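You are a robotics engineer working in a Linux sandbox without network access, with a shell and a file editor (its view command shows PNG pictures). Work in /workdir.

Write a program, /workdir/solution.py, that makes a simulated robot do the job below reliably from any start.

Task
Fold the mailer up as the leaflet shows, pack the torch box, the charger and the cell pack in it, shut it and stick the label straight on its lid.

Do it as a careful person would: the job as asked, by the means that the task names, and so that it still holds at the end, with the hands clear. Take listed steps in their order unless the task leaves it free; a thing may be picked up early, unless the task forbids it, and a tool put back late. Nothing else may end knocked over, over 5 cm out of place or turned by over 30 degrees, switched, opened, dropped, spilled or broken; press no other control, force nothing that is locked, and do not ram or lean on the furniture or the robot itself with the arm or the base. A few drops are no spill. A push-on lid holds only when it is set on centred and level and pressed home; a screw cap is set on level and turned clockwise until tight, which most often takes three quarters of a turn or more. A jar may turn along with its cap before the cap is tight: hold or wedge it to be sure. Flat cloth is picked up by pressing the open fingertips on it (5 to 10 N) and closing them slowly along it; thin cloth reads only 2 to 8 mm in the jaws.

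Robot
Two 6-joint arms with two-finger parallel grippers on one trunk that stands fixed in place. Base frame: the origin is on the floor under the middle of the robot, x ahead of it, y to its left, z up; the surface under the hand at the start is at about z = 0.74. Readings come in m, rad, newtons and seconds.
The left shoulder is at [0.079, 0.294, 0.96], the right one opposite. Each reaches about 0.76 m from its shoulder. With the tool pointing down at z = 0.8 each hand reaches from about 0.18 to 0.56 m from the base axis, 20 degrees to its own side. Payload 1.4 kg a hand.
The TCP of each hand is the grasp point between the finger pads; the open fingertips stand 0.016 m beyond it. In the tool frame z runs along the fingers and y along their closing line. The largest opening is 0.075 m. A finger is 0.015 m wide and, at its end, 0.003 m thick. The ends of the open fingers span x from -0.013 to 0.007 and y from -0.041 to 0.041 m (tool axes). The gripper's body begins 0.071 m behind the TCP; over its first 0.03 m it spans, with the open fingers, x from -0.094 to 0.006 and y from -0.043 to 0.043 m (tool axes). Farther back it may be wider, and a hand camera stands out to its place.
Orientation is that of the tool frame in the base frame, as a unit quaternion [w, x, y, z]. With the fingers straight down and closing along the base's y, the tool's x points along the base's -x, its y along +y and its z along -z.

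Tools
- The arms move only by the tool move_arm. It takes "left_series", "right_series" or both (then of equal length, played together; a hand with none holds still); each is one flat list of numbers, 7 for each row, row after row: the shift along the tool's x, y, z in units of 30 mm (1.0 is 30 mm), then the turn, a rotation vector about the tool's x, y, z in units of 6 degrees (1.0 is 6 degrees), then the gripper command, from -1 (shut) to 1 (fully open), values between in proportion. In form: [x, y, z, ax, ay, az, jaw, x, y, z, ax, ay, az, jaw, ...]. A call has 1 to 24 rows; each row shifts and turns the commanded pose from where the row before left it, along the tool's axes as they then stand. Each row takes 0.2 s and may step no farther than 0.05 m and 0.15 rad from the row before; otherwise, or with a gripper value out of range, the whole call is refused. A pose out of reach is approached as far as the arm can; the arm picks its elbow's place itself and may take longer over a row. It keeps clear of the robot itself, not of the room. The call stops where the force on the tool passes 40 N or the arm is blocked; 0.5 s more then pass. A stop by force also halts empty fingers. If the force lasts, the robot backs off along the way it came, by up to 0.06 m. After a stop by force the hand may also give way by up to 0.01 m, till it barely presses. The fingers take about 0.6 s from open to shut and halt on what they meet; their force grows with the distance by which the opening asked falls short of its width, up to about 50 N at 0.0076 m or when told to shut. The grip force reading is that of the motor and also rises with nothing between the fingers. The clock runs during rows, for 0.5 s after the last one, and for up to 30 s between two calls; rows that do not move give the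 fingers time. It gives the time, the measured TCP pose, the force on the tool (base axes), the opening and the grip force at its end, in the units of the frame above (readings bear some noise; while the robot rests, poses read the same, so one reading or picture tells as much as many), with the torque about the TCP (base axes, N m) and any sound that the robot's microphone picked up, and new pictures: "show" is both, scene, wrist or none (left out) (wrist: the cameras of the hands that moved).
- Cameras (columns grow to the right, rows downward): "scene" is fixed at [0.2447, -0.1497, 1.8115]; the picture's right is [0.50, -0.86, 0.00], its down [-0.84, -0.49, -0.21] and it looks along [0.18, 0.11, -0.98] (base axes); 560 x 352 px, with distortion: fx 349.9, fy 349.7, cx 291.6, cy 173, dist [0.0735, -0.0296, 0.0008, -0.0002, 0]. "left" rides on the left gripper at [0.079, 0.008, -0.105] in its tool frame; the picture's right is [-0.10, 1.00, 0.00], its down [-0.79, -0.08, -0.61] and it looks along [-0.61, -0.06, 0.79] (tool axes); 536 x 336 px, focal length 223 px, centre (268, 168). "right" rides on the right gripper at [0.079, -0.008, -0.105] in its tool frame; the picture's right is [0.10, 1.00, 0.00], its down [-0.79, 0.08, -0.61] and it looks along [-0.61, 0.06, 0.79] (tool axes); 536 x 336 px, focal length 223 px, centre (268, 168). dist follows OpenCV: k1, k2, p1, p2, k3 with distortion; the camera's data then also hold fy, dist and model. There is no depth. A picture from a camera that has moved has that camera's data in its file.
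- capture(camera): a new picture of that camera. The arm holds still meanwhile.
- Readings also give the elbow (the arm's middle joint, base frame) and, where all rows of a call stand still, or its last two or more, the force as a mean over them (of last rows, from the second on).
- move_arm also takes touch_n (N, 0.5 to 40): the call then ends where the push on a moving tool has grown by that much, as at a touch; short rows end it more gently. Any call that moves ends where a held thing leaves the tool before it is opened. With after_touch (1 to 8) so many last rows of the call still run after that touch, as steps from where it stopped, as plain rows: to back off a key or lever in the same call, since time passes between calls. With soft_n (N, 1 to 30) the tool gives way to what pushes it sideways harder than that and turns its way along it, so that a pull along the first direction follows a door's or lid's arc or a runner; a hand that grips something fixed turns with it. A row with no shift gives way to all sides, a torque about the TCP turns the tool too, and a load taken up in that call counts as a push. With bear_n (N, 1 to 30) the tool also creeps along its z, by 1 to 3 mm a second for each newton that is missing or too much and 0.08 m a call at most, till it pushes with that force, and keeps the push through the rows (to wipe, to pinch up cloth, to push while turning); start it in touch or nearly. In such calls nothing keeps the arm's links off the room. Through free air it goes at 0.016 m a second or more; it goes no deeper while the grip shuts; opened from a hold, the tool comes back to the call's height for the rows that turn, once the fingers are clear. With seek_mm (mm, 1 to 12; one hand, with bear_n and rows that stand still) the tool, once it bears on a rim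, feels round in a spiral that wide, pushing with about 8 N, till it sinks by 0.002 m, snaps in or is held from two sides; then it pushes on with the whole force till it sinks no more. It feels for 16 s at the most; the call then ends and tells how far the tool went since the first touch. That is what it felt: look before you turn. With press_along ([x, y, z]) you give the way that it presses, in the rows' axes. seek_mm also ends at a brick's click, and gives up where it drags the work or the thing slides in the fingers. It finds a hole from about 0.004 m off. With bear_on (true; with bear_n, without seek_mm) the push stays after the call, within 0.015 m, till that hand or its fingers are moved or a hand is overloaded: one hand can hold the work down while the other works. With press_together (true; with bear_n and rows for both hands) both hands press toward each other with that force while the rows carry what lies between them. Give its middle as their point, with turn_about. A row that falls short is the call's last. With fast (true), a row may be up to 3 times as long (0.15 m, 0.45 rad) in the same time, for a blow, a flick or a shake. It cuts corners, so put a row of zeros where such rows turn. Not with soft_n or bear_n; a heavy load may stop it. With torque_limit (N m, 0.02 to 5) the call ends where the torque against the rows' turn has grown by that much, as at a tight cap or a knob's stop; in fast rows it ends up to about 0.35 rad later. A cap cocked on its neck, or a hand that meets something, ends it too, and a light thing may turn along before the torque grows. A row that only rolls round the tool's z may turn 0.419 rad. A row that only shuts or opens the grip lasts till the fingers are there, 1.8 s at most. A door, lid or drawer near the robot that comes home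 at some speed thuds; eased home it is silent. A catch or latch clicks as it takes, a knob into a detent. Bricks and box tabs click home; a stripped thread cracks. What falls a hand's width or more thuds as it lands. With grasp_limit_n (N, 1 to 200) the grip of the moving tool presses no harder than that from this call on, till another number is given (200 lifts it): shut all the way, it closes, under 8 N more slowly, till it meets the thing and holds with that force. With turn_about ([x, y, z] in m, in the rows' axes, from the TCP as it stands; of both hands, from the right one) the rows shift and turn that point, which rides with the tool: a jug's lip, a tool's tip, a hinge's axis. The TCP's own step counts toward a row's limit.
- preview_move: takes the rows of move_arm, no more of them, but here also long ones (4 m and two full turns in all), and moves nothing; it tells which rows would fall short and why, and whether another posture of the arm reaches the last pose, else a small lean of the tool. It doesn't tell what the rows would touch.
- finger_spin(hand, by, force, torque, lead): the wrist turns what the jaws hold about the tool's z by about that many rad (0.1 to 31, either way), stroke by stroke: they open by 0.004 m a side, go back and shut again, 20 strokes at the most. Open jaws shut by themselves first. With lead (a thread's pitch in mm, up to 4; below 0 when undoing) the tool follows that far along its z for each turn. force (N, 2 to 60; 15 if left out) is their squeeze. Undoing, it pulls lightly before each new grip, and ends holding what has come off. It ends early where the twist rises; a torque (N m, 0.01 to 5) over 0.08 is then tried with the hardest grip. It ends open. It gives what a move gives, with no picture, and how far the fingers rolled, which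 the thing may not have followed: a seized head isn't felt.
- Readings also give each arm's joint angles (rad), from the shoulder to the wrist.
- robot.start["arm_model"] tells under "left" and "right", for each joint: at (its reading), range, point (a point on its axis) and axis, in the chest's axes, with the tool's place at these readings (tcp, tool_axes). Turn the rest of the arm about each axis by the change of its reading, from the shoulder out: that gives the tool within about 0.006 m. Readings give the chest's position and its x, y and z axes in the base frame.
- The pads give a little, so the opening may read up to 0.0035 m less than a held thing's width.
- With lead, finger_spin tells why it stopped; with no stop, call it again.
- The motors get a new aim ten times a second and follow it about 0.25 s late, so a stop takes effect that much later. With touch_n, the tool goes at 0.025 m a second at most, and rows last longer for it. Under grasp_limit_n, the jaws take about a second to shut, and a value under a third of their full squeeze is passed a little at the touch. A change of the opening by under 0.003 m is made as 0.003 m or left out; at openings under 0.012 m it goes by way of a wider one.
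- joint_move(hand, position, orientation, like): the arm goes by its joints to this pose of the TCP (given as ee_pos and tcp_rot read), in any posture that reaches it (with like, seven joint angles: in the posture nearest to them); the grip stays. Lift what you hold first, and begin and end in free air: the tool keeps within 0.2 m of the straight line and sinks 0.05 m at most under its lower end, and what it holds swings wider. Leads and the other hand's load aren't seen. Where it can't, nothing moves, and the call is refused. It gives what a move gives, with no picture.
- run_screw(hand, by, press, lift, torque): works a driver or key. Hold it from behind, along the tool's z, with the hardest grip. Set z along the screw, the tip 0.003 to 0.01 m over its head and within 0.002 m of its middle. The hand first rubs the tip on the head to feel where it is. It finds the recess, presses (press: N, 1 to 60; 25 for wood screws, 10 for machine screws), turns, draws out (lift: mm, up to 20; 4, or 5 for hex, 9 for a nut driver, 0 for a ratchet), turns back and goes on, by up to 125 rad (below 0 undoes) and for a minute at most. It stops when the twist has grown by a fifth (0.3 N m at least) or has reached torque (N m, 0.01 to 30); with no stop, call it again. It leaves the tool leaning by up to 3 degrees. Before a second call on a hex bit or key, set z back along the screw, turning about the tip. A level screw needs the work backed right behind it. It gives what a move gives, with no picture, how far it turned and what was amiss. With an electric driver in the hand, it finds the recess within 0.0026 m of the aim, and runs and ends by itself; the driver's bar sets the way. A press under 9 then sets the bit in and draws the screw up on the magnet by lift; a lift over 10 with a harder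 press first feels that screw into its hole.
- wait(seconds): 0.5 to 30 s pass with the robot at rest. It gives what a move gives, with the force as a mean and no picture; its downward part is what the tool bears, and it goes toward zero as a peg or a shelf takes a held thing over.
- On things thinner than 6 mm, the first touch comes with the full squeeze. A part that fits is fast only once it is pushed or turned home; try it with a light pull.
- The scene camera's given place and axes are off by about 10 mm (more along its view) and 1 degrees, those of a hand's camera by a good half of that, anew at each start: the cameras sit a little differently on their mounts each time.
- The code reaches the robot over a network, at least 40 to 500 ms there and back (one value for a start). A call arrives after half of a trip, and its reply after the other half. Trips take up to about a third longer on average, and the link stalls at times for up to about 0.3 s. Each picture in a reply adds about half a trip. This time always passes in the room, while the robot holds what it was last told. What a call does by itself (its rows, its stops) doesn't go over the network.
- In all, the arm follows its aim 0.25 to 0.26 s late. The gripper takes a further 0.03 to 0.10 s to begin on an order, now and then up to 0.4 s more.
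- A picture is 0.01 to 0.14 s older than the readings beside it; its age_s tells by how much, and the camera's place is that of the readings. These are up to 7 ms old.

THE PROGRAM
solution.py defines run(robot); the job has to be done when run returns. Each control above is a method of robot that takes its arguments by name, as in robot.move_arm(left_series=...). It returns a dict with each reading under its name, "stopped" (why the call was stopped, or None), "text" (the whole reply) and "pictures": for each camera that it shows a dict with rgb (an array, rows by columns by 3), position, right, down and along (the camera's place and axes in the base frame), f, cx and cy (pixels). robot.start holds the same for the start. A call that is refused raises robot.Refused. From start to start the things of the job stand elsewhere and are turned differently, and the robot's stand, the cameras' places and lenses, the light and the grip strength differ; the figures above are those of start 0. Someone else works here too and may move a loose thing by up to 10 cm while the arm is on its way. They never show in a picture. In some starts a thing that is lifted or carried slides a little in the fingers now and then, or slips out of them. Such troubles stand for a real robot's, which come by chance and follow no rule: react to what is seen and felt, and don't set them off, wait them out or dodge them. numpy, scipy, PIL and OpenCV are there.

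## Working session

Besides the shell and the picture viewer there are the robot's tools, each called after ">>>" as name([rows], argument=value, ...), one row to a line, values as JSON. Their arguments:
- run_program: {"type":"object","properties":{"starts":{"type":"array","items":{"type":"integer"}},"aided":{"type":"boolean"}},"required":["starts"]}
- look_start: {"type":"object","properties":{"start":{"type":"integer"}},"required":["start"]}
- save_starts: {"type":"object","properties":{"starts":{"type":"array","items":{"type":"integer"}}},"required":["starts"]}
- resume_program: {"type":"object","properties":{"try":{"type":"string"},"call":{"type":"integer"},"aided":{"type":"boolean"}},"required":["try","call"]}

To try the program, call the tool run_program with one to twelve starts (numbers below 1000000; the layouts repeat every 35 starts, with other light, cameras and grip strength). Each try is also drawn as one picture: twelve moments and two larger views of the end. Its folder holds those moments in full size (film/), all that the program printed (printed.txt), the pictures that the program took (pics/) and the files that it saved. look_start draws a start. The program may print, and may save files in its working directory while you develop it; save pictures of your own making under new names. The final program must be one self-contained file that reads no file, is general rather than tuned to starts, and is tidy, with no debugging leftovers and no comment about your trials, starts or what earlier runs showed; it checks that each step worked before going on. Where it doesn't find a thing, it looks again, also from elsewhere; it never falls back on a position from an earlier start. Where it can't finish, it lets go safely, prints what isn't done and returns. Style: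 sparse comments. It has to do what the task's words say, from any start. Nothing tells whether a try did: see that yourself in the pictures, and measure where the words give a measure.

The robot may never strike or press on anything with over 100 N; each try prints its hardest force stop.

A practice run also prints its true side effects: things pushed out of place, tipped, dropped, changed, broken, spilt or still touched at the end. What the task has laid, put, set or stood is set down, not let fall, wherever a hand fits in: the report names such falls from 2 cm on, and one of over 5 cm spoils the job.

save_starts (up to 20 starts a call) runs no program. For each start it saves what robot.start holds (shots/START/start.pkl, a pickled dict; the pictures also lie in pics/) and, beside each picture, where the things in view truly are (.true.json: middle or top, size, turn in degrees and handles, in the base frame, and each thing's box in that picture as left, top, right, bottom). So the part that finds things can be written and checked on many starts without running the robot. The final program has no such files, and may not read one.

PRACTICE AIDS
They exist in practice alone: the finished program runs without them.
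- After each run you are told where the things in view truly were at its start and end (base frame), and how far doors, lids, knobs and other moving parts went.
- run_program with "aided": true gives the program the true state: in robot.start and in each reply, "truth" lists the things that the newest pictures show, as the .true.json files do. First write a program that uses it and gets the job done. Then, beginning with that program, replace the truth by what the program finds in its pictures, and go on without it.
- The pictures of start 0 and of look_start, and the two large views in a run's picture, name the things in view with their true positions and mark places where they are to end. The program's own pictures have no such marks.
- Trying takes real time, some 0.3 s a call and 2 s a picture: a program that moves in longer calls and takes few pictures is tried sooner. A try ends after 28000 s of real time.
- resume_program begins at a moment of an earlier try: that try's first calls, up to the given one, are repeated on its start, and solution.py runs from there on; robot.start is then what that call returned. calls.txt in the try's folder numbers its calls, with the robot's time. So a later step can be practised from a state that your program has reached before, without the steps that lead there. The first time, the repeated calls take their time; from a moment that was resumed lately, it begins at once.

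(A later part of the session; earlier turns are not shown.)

View /workdir/v/a.png

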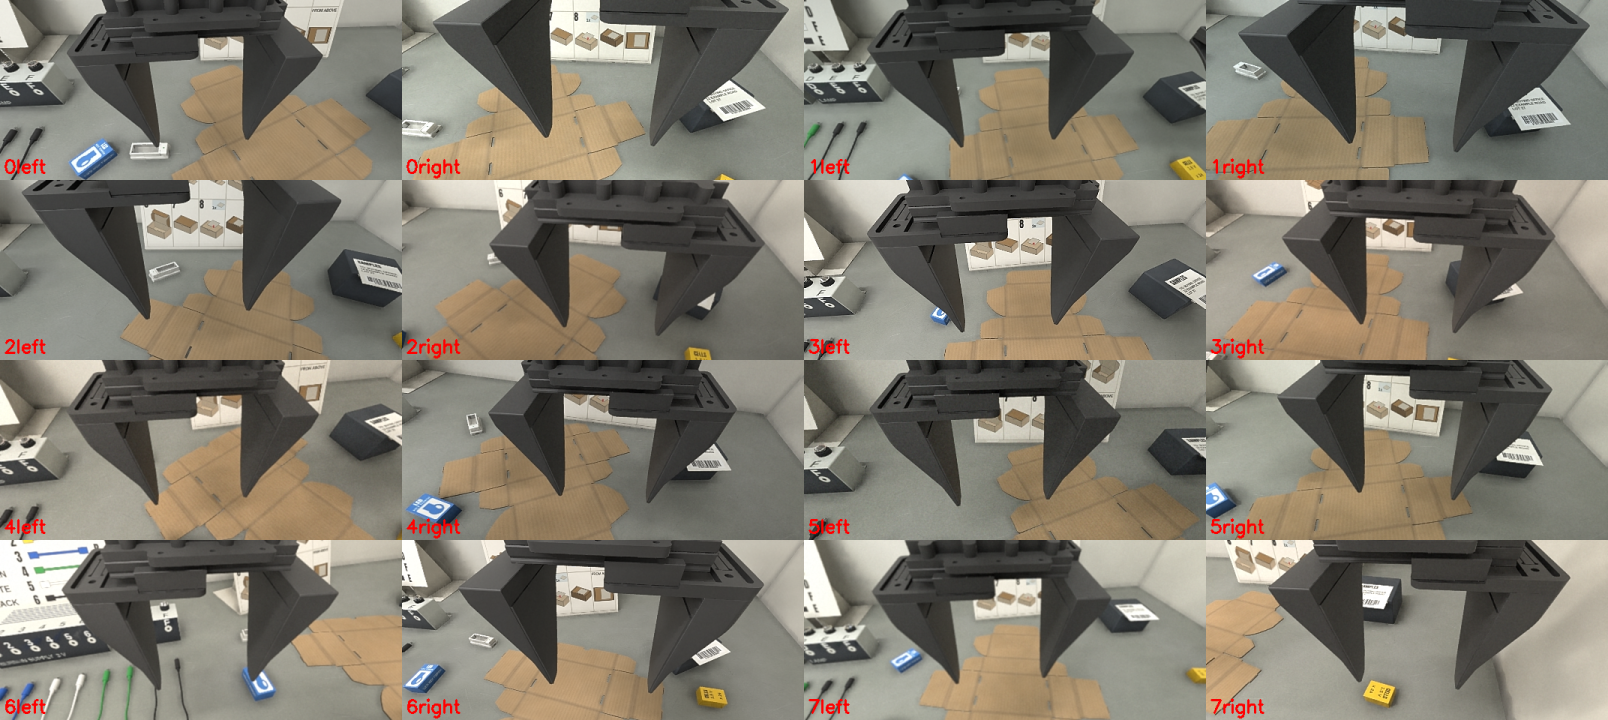

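```bash
cd /workdir; ls; cat lib.py; cat xl.py
```

```text
cam.py
dev.py
e1.py
e2.py
e3.py
geo.py
kin0.py
lib.py
mk.sh
mont.py
outl.py
pics
runs
shots
solution.py
start0
stats.py
v
xl.py
import numpy as np
import cv2
from scipy.spatial.transform import Rotation as Rot
from scipy.optimize import least_squares

HANDS = ('left', 'right')
SIDE = {'left': 1, 'right': -1}
DOWN = np.diag([-1., 1., -1.])
EX, EY, EZ = np.eye(3)
rad, deg = np.radians, np.degrees
norm = np.linalg.norm


def vec(*a):
    return np.array(a, float)


def unit(v):
    return np.asarray(v, float) / norm(v)


def rot(v):
    return cv2.Rodrigues(np.asarray(v, float))[0]


def rotvec(R):
    return Rot.from_matrix(R).as_rotvec()


def frame(p, R=np.eye(3)):
    T = np.eye(4)
    T[:3, :3], T[:3, 3] = R, p
    return T


def inv(T):
    return frame(-T[:3, :3].T @ T[:3, 3], T[:3, :3].T)


def apply(T, pts):
    return np.asarray(pts, float) @ T[:3, :3].T + T[:3, 3]


def blend(A, B, s):
    return frame(A[:3, 3] + s * (B[:3, 3] - A[:3, 3]), A[:3, :3] @ rot(s * rotvec(A[:3, :3].T @ B[:3, :3])))


def wrap(a):
    return (a + np.pi) % (2 * np.pi) - np.pi


# Arm geometry; joints are (azimuth, shoulder, elbow, wrist pitch, wrist yaw, roll).
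UPPER, FORE, FORE_TILT, WRIST = 0.264, np.hypot(0.245, 0.06), np.arctan2(0.06, 0.245), 0.074
HAND = vec(0.044, 0, 0.1663)
TOOL0 = vec([0, 0, 1], [0, 1, 0], [-1, 0, 0])
Q_LO = vec(-2.5, -1.535, 0.30, -1.535, -1.535, -2.059)
Q_HI = vec(2.5, 2.059, 3.054, 1.535, 1.535, 2.059)


def shoulder(hand):
    return vec(0.06, 0.3 * SIDE[hand], 0.96)


def links(hand, q):
    """Elbow, wrist pitch point, wrist centre and tool frame."""
    A = rot(EZ * q[0])
    a = q[1] + q[2] - np.pi / 2
    elbow = shoulder(hand) + A @ vec(0.02 + UPPER * np.sin(q[1]), 0, UPPER * np.cos(q[1]))
    pitch = elbow + A @ vec(np.cos(a - FORE_TILT), 0, -np.sin(a - FORE_TILT)) * FORE
    R = A @ rot(EY * (a + q[3]))
    centre = pitch + R[:, 0] * WRIST
    R = R @ rot(EZ * q[4]) @ rot(EX * q[5]) @ TOOL0
    return elbow, pitch, centre, frame(centre + R @ HAND, R)


def fk(hand, q):
    return links(hand, q)[3]


def ik(hand, T):
    """Joint angles and their least margin to a limit (below 0: out of reach)."""
    R = T[:3, :3]
    w = T[:3, 3] - R @ HAND - shoulder(hand)
    az = np.arctan2(w[1], w[0])
    M = rot(-EZ * az) @ R @ TOOL0.T
    yaw = np.arcsin(np.clip(M[1, 0], -1, 1))
    pitch = np.arctan2(-M[2, 0], M[0, 0])
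    roll = np.arctan2(-M[1, 2], M[1, 1])
    x = np.hypot(w[0], w[1]) - 0.02 - WRIST * np.cos(pitch)
    z = w[2] + WRIST * np.sin(pitch)
    d = np.hypot(x, z)
    c = (d * d - UPPER ** 2 - FORE ** 2) / (2 * UPPER * FORE)
    bend = np.arccos(np.clip(c, -1, 1))
    q1 = np.arctan2(x, z) - np.arctan2(FORE * np.sin(bend), UPPER + FORE * np.cos(bend))
    q2 = bend + FORE_TILT
    q = vec(az, q1, q2, wrap(pitch - (q1 + q2 - np.pi / 2)), yaw, roll)
    margin = min((q - Q_LO).min(), (Q_HI - q).min())
    return q, min(margin, 6 * (UPPER + FORE - d))


def tool(p, along, closing):
    """Tool frame from the fingers' direction and the closing line."""
    z = unit(along)
    y = unit(closing - z * np.dot(closing, z))
    return frame(p, np.c_[np.cross(y, z), y, z])


class Rig:
    """Tracks the commanded poses and turns paths into rows."""

    def __init__(self, robot):
        self.robot = robot
        self.last = robot.start
        self.cmd = {h: self.pose(h) for h in HANDS}
        self.jaw = {h: self.width(h) for h in HANDS}

    def pose(self, hand, reply=None):
        r = reply or self.last
        w, x, y, z = r[hand + '_tcp_rot']
        return frame(r[hand + '_ee_pos'], Rot.from_quat([x, y, z, w]).as_matrix())

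    def width(self, hand):
        return self.last[hand + '_width']

    def force(self, hand):
        return np.array(self.last[hand + '_ft_force'])

    def play(self, paths, show=None, **options):
        """paths: hand -> equally long lists of (pose, opening)."""
        n = len(next(iter(paths.values())))
        size = int(np.ceil(n / np.ceil(n / 24)))
        for i in range(0, n, size):
            call = dict(options)
            for hand, path in paths.items():
                rows, T = [], self.cmd[hand]
                for U, jaw in path[i:i + size]:
                    D = inv(T) @ U
                    rows += [*(D[:3, 3] / 0.03), *(deg(rotvec(D[:3, :3])) / 6), np.clip(jaw / 0.0375 - 1, -1, 1)]
                    T = U
                call[hand + '_series'] = [float(v) for v in rows]
                self.cmd[hand], self.jaw[hand] = T, jaw
            if show and i + size >= n:
                call['show'] = show
            self.last = self.robot.move_arm(**call)
            if self.last['stopped']:
                for hand in paths:
                    self.cmd[hand] = self.pose(hand)
                break
        return self.last

    def move(self, step=0.03, turn=0.12, rest=0, show=None, left=None, right=None, **options):
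        """Straight legs through waypoints, each a pose or (pose, opening); two hands keep in step."""
        ways = {h: w if isinstance(w, list) else [w] for h, w in (('left', left), ('right', right)) if w is not None}
        now = {h: (self.cmd[h], self.jaw[h]) for h in ways}
        paths = {h: [] for h in ways}
        for k in range(max(map(len, ways.values()))):
            goal, n = {}, 1
            for h, w in ways.items():
                g = w[min(k, len(w) - 1)]
                goal[h] = g if isinstance(g, tuple) else (g, now[h][1])
                D = inv(now[h][0]) @ goal[h][0]
                n = max(n, int(np.ceil(max(norm(D[:3, 3]) / step, norm(rotvec(D[:3, :3])) / turn))))
            for h in ways:
                paths[h] += [(blend(now[h][0], goal[h][0], (i + 1) / n), goal[h][1]) for i in range(n)]
            now = goal
        for h in ways:
            paths[h] += [now[h]] * rest
        return self.play(paths, show, **options)

    def swing(self, hand, T, n=8):
        """Waypoints to T along the joints' straight line."""
        a, b = ik(hand, self.cmd[hand])[0], ik(hand, T)[0]
        return [fk(hand, a + (b - a) * (i + 1) / n) for i in range(n - 1)] + [T]


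TIP = vec(0.003, 0, 0.016)
np.set_printoptions(precision=4,suppress=True,linewidth=170)
def aim(az,tilt,roll=0): return rot(EZ*rad(az))@rot(-EY*rad(tilt))@DOWN@rot(EZ*rad(roll))
def tipat(p,R,tip=TIP): return frame(np.array(p)-R@tip,R)
def truth(r): return {t['name']:t for t in (r['truth']['things'] if isinstance(r['truth'],dict) else r['truth'])}
SHORT={'left inner wall':'Li','left wall top':'Lt','left outer wall':'Lo','right inner wall':'Ri','right wall top':'Rt','right outer wall':'Ro','front wall':'F','back wall':'B','lid':'lid','tuck flap':'tuck','left front ear':'eLF','right front ear':'eRF','left back ear':'eLB','right back ear':'eRB','left lid wing':'wL','right lid wing':'wR'}
def angles(r):
    t=truth(r); s=' '.join(f"{v}={t['mailer '+k]['now']:.0f}" for k,v in SHORT.items() if 'mailer '+k in t and abs(t['mailer '+k]['now'])>.5)
    if 'mailer' in t: s+=f" | {t['mailer']['centre']} y{t['mailer']['yaw']} t{t['mailer']['tilt']}"
    return s
def trueM(r):
    t=truth(r)['mailer']; return frame([*t['centre'][:2],.74],rot(EZ*rad(t['yaw'])))
def log(g,h,M,tag=''):
    T=g.pose(h); print(f'{tag:10s}',h[0],'tip',np.round(apply(inv(M)@T,TIP)*1000,1),'cmd',np.round(apply(inv(M)@g.cmd[h],TIP)*1000,1),'F',np.round(M[:3,:3].T@g.force(h),1),(g.last['stopped'] or '')[:60],angles(g.last) if 'truth' in g.last else '', *[l for l in g.last['text'].split('\n') if 'sound' in l or 'heard' in l or 'short' in l])
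```

```bash
cd /workdir; cat geo.py cam.py outl.py dev.py mont.py mk.sh; cat e3.py; ls shots/0 shots/0/pics runs runs/012*
```

```text
import json,pickle,numpy as np
acc={}
for i in range(35):
    T={}
    for c in ('scene','left','right'):
        for t in json.load(open(f'shots/{i}/pics/000_{c}.true.json'))['things']: T[t['name']]=t
    m=T['mailer']; a=np.radians(m['yaw']); R=np.array([[np.cos(a),-np.sin(a),0],[np.sin(a),np.cos(a),0],[0,0,1]]); c=np.array(m['centre'])
    for n,t in T.items():
        if not n.startswith('mailer') : continue
        for k in ('centre','top','pivot'):
            if k in t: acc.setdefault((n,k),[]).append(R.T@(np.array(t[k])-c))
        if 'handles' in t: acc.setdefault((n,'handle'),[]).append(R.T@(np.array(t['handles'][0])-c))
        if 'axis' in t: acc.setdefault((n,'axis'),[]).append(R.T@(np.array(t['axis']))/1000)
        if 'shut_open' in t: acc.setdefault((n,'so'),[]).append(np.array(t['shut_open']+[t['now']])/1000)
    if 'label feeder' in T: print(T['label feeder'],T['label'])
for k in sorted(acc): print(k,np.round(np.mean(acc[k],0)*1000,1),np.round(np.std(acc[k],0)*1000,1),len(acc[k]))
import numpy as np,cv2,pickle
def ray(p,uv):
    uv=np.atleast_2d(np.array(uv,float))
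    K=np.array([[p['f'],0,p['cx']],[0,p.get('fy',p['f']),p['cy']],[0,0,1]])
    n=cv2.undistortPoints(uv[:,None],K,np.array(p.get('dist',[0]*5),float))[:,0]
    return n[:,:1]*np.array(p['right'])+n[:,1:]*np.array(p['down'])+np.array(p['along'])
def onz(p,uv,z):
    r=ray(p,uv); o=np.array(p['position']); return o+r*((z-o[2])/r[:,2:])
from dev import *
from scipy.ndimage import gaussian_filter,map_coordinates
M=frame([.419,.027,.74],rot(EZ*rad(-66.3)))
cre=[((-98.3,-55),(-98.3,55)),((98.3,-55),(98.3,55)),((-85,-61.5),(85,-61.5)),((-85,61.5),(85,61.5)),((-80,124.2),(80,124.2)),((-70,244),(70,244)),
((-164.8,-50),(-164.8,50)),((164.8,-50),(164.8,50)),((-87,135),(-87,225)),((87,135),(87,225)),((-95,70),(-95,115)),((95,70),(95,115)),((-95,-70),(-95,-115)),((95,-70),(95,-115))]
cre=cre[2:]
P=[];N=[];I=[]
for k,(a,b) in enumerate(cre):
    a,b=vec(*a),vec(*b);n=int(norm(b-a)/25)+1
    for i in range(n): P.append((a+(b-a)*i/n,a+(b-a)*(i+1)/n))
ims=[]
for n,off in (('023_left',(17,0)),('030_left',(17,0)),('031_left',(17,0)),('032_left',(22,-8)),('034_left',(14,-2)),('036_left',(10,-2)),('035_left',(14,-2))):
    p=load(f'runs/004_start0/pics/{n}.png'); T=inv(M)@camT(p); T[:2,3]-=np.array(off)/1000
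    g=p['rgb'].astype(float).sum(2); card=(p['rgb'][...,0].astype(float)-p['rgb'][...,2])>25
    for rng in (14,12,8,6,5,4):
        X=[];Y=[];Nn=[]
        for a,b in P:
            t=unit(b-a);nn=vec(-t[1],t[0]); s=np.arange(-rng-6,rng+6.1,.25)
            pts=a+np.linspace(0,1,25)[:,None,None]*(b-a)+s[None,:,None]*nn
            uv=proj(p,T,np.concatenate([pts/1000,pts[...,:1]*0+.003],-1))
            ok=map_coordinates(card*1.,[uv[...,1],uv[...,0]],order=1)
            if ok.mean()<.97: continue
            pr=gaussian_filter(map_coordinates(g,[uv[...,1],uv[...,0]],order=1).mean(0),4)
            r=(pr[:-40]+pr[40:])/2-pr[20:-20]; j=r.argmax()
            if r[j]<8: continue
            m=(a+b)/2+s[20+j]*nn
            Y.append(proj(p,T,vec(*m/1000,.003)));X.append((a+b)/2);Nn.append(nn)
        X,Y,Nn=map(np.array,(X,Y,Nn))
        def res(x):
            U=T@frame(x[:3],rot(x[3:])); r=np.c_[(Y-[p['cx'],p['cy']])/p['f'],np.ones(len(Y))]@U[:3,:3].T
            q=U[:3,3]+r*((.003-U[2,3])/r[:,2:]); return np.r_[((q[:,:2]*1000-X)*Nn).sum(1),x[:3]*30,x[3:]*5]
        o=least_squares(res,np.zeros(6),loss='soft_l1',f_scale=.5); T=T@frame(o.x[:3],rot(o.x[3:]))
    print(n,len(X),np.median(abs(o.fun[:-6])))
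    im=rectify(p,T,np.eye(4),s=3,u0=-240,u1=240,v0=-135,v1=310).astype(float)
    dark=cv2.erode((cv2.GaussianBlur(im.max(2),(0,0),5)>95).astype(np.uint8),np.ones((25,25)))
    U,V=np.meshgrid(np.arange(-240,240,1/3),np.arange(310,-135,-1/3)); d=np.sqrt((U/1000-T[0,3])**2+(V/1000-T[1,3])**2+T[2,3]**2)
    ims.append((im,dark/d**14))
num=sum(i*w[...,None] for i,w in ims);den=sum(w for i,w in ims)+1e-9
num=num+num[:,::-1];den=den+den[:,::-1]
im=(num/den[...,None]).astype(np.uint8)[:,:750].copy()
for u in range(-240,10,20):
    cv2.line(im,((u+240)*3,0),((u+240)*3,2000),(0,0,255));cv2.putText(im,str(u),((u+240)*3+2,12),0,.4,(255,255,0))
for v in range(-120,310,20):
    cv2.line(im,(0,(310-v)*3),(2000,(310-v)*3),(0,0,255));cv2.putText(im,str(v),(2,(310-v)*3-2),0,.4,(255,255,0))
cv2.imwrite('v/a.png',im[:,:,::-1])
import json,pickle,glob,sys
from lib import *
np.set_printoptions(precision=4,suppress=True,linewidth=170)
def load(f):
    p=json.load(open(f[:-4]+'.json')); p['rgb']=cv2.imread(f)[:,:,::-1].copy()
    for k in ('position','right','down','along'): p[k]=np.array(p[k])
    return p
def camT(p):
    U,_,V=np.linalg.svd(np.c_[p['right'],p['down'],p['along']]); return frame(p['position'],U@V)
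def proj(p,T,X):
    c=apply(inv(T),X); x=c[...,:2]/c[...,2:]
    if 'dist' in p:
        k1,k2,p1,p2,k3=p['dist']; r=(x**2).sum(-1,keepdims=True); a,b=x[...,:1],x[...,1:]
        x=x*(1+k1*r+k2*r*r)+np.concatenate([2*p1*a*b+p2*(r+2*a*a),p1*(r+2*b*b)+2*p2*a*b],-1)
    return x*[p['f'],p.get('fy',p['f'])]+[p['cx'],p['cy']]
def rectify(p,T,M,u0=-250,u1=250,v0=-140,v1=320,s=2,z=.003):
    U,V=np.meshgrid(np.arange(u0,u1,1/s),np.arange(v1,v0,-1/s))
    X=apply(M,np.stack([U/1000,V/1000,U*0+z],-1)); uv=proj(p,T,X).astype(np.float32)
    return cv2.remap(p['rgb'],uv[...,0],uv[...,1],cv2.INTER_CUBIC)
import sys,cv2,numpy as np,glob
# usage: mont.py out scale cols files...   (wrist pictures are turned by 180 deg)
out,s,c=sys.argv[1],float(sys.argv[2]),int(sys.argv[3]); fs=sys.argv[4:]
ims=[]
for f in fs:
    im=cv2.imread(f)
    if f.endswith(('left.png','right.png')): im=im[::-1,::-1]
    im=cv2.resize(im,None,fx=s,fy=s,interpolation=cv2.INTER_CUBIC if s>1 else cv2.INTER_AREA)
    cv2.putText(im,f.split('/')[-1][:-4],(3,14),0,.5,(0,0,255),1)
    ims.append(im)
H=max(i.shape[0] for i in ims);W=max(i.shape[1] for i in ims)
ims=[cv2.copyMakeBorder(i,0,H-i.shape[0],0,W-i.shape[1],0) for i in ims]
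while len(ims)%c: ims.append(ims[0]*0)
cv2.imwrite(out,np.vstack([np.hstack(ims[i:i+c]) for i in range(0,len(ims),c)]))
#!/bin/bash
cd /workdir; cat "$@" > solution.py; python3 -c "import solution" && echo built


def run(robot):
    g=Rig(robot); M=trueM(robot.start); yaw=truth(robot.start)['mailer']['yaw']+90
    P=lambda u,v,z: apply(M,vec(u,v,z)/1000)
    Rl=aim(yaw-90,55,-90)
    at=lambda u,z,v=0: tipat(P(u,v,z),Rl,TIP)
    arc=lambda b,r=50: at(-98-r*np.cos(rad(b)),r*np.sin(rad(b))) 
    g.move(left=(at(-250,40),0),rest=3)
    g.move(left=at(-240,6),step=.005)
    g.move(left=at(-190,6),step=.01); log(g,'left',M)
    for a in (40,60,80,100,120,140):
        g.move(left=[at(-170,15)]+[arc(b) for b in range(20,a+1,10)],rest=2,step=.01); log(g,'left',M)
        g.move(left=[arc(b) for b in range(a,20,-20)]+[at(-230,15)],rest=2,step=.015,show='scene'); log(g,'left',M,'back')
    g.last=robot.wait(seconds=20); log(g,'left',M,'wait')
    g.move(left=at(-260,60),rest=2,show='both'); log(g,'left',M)
runs:
003_start0
004_start0
005_start8
006_start9
007_start9
008_start16
009_start16
010_start16
011_start18
012_start18

runs/012_start18:
calls.txt
film
film.png
pics
printed.txt
solution.py

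shots/0:
pics
start.pkl

shots/0/pics:
000_left.json
000_left.png
000_left.true.json
000_right.json
000_right.png
000_right.true.json
000_scene.json
000_scene.png
000_scene.true.json
```

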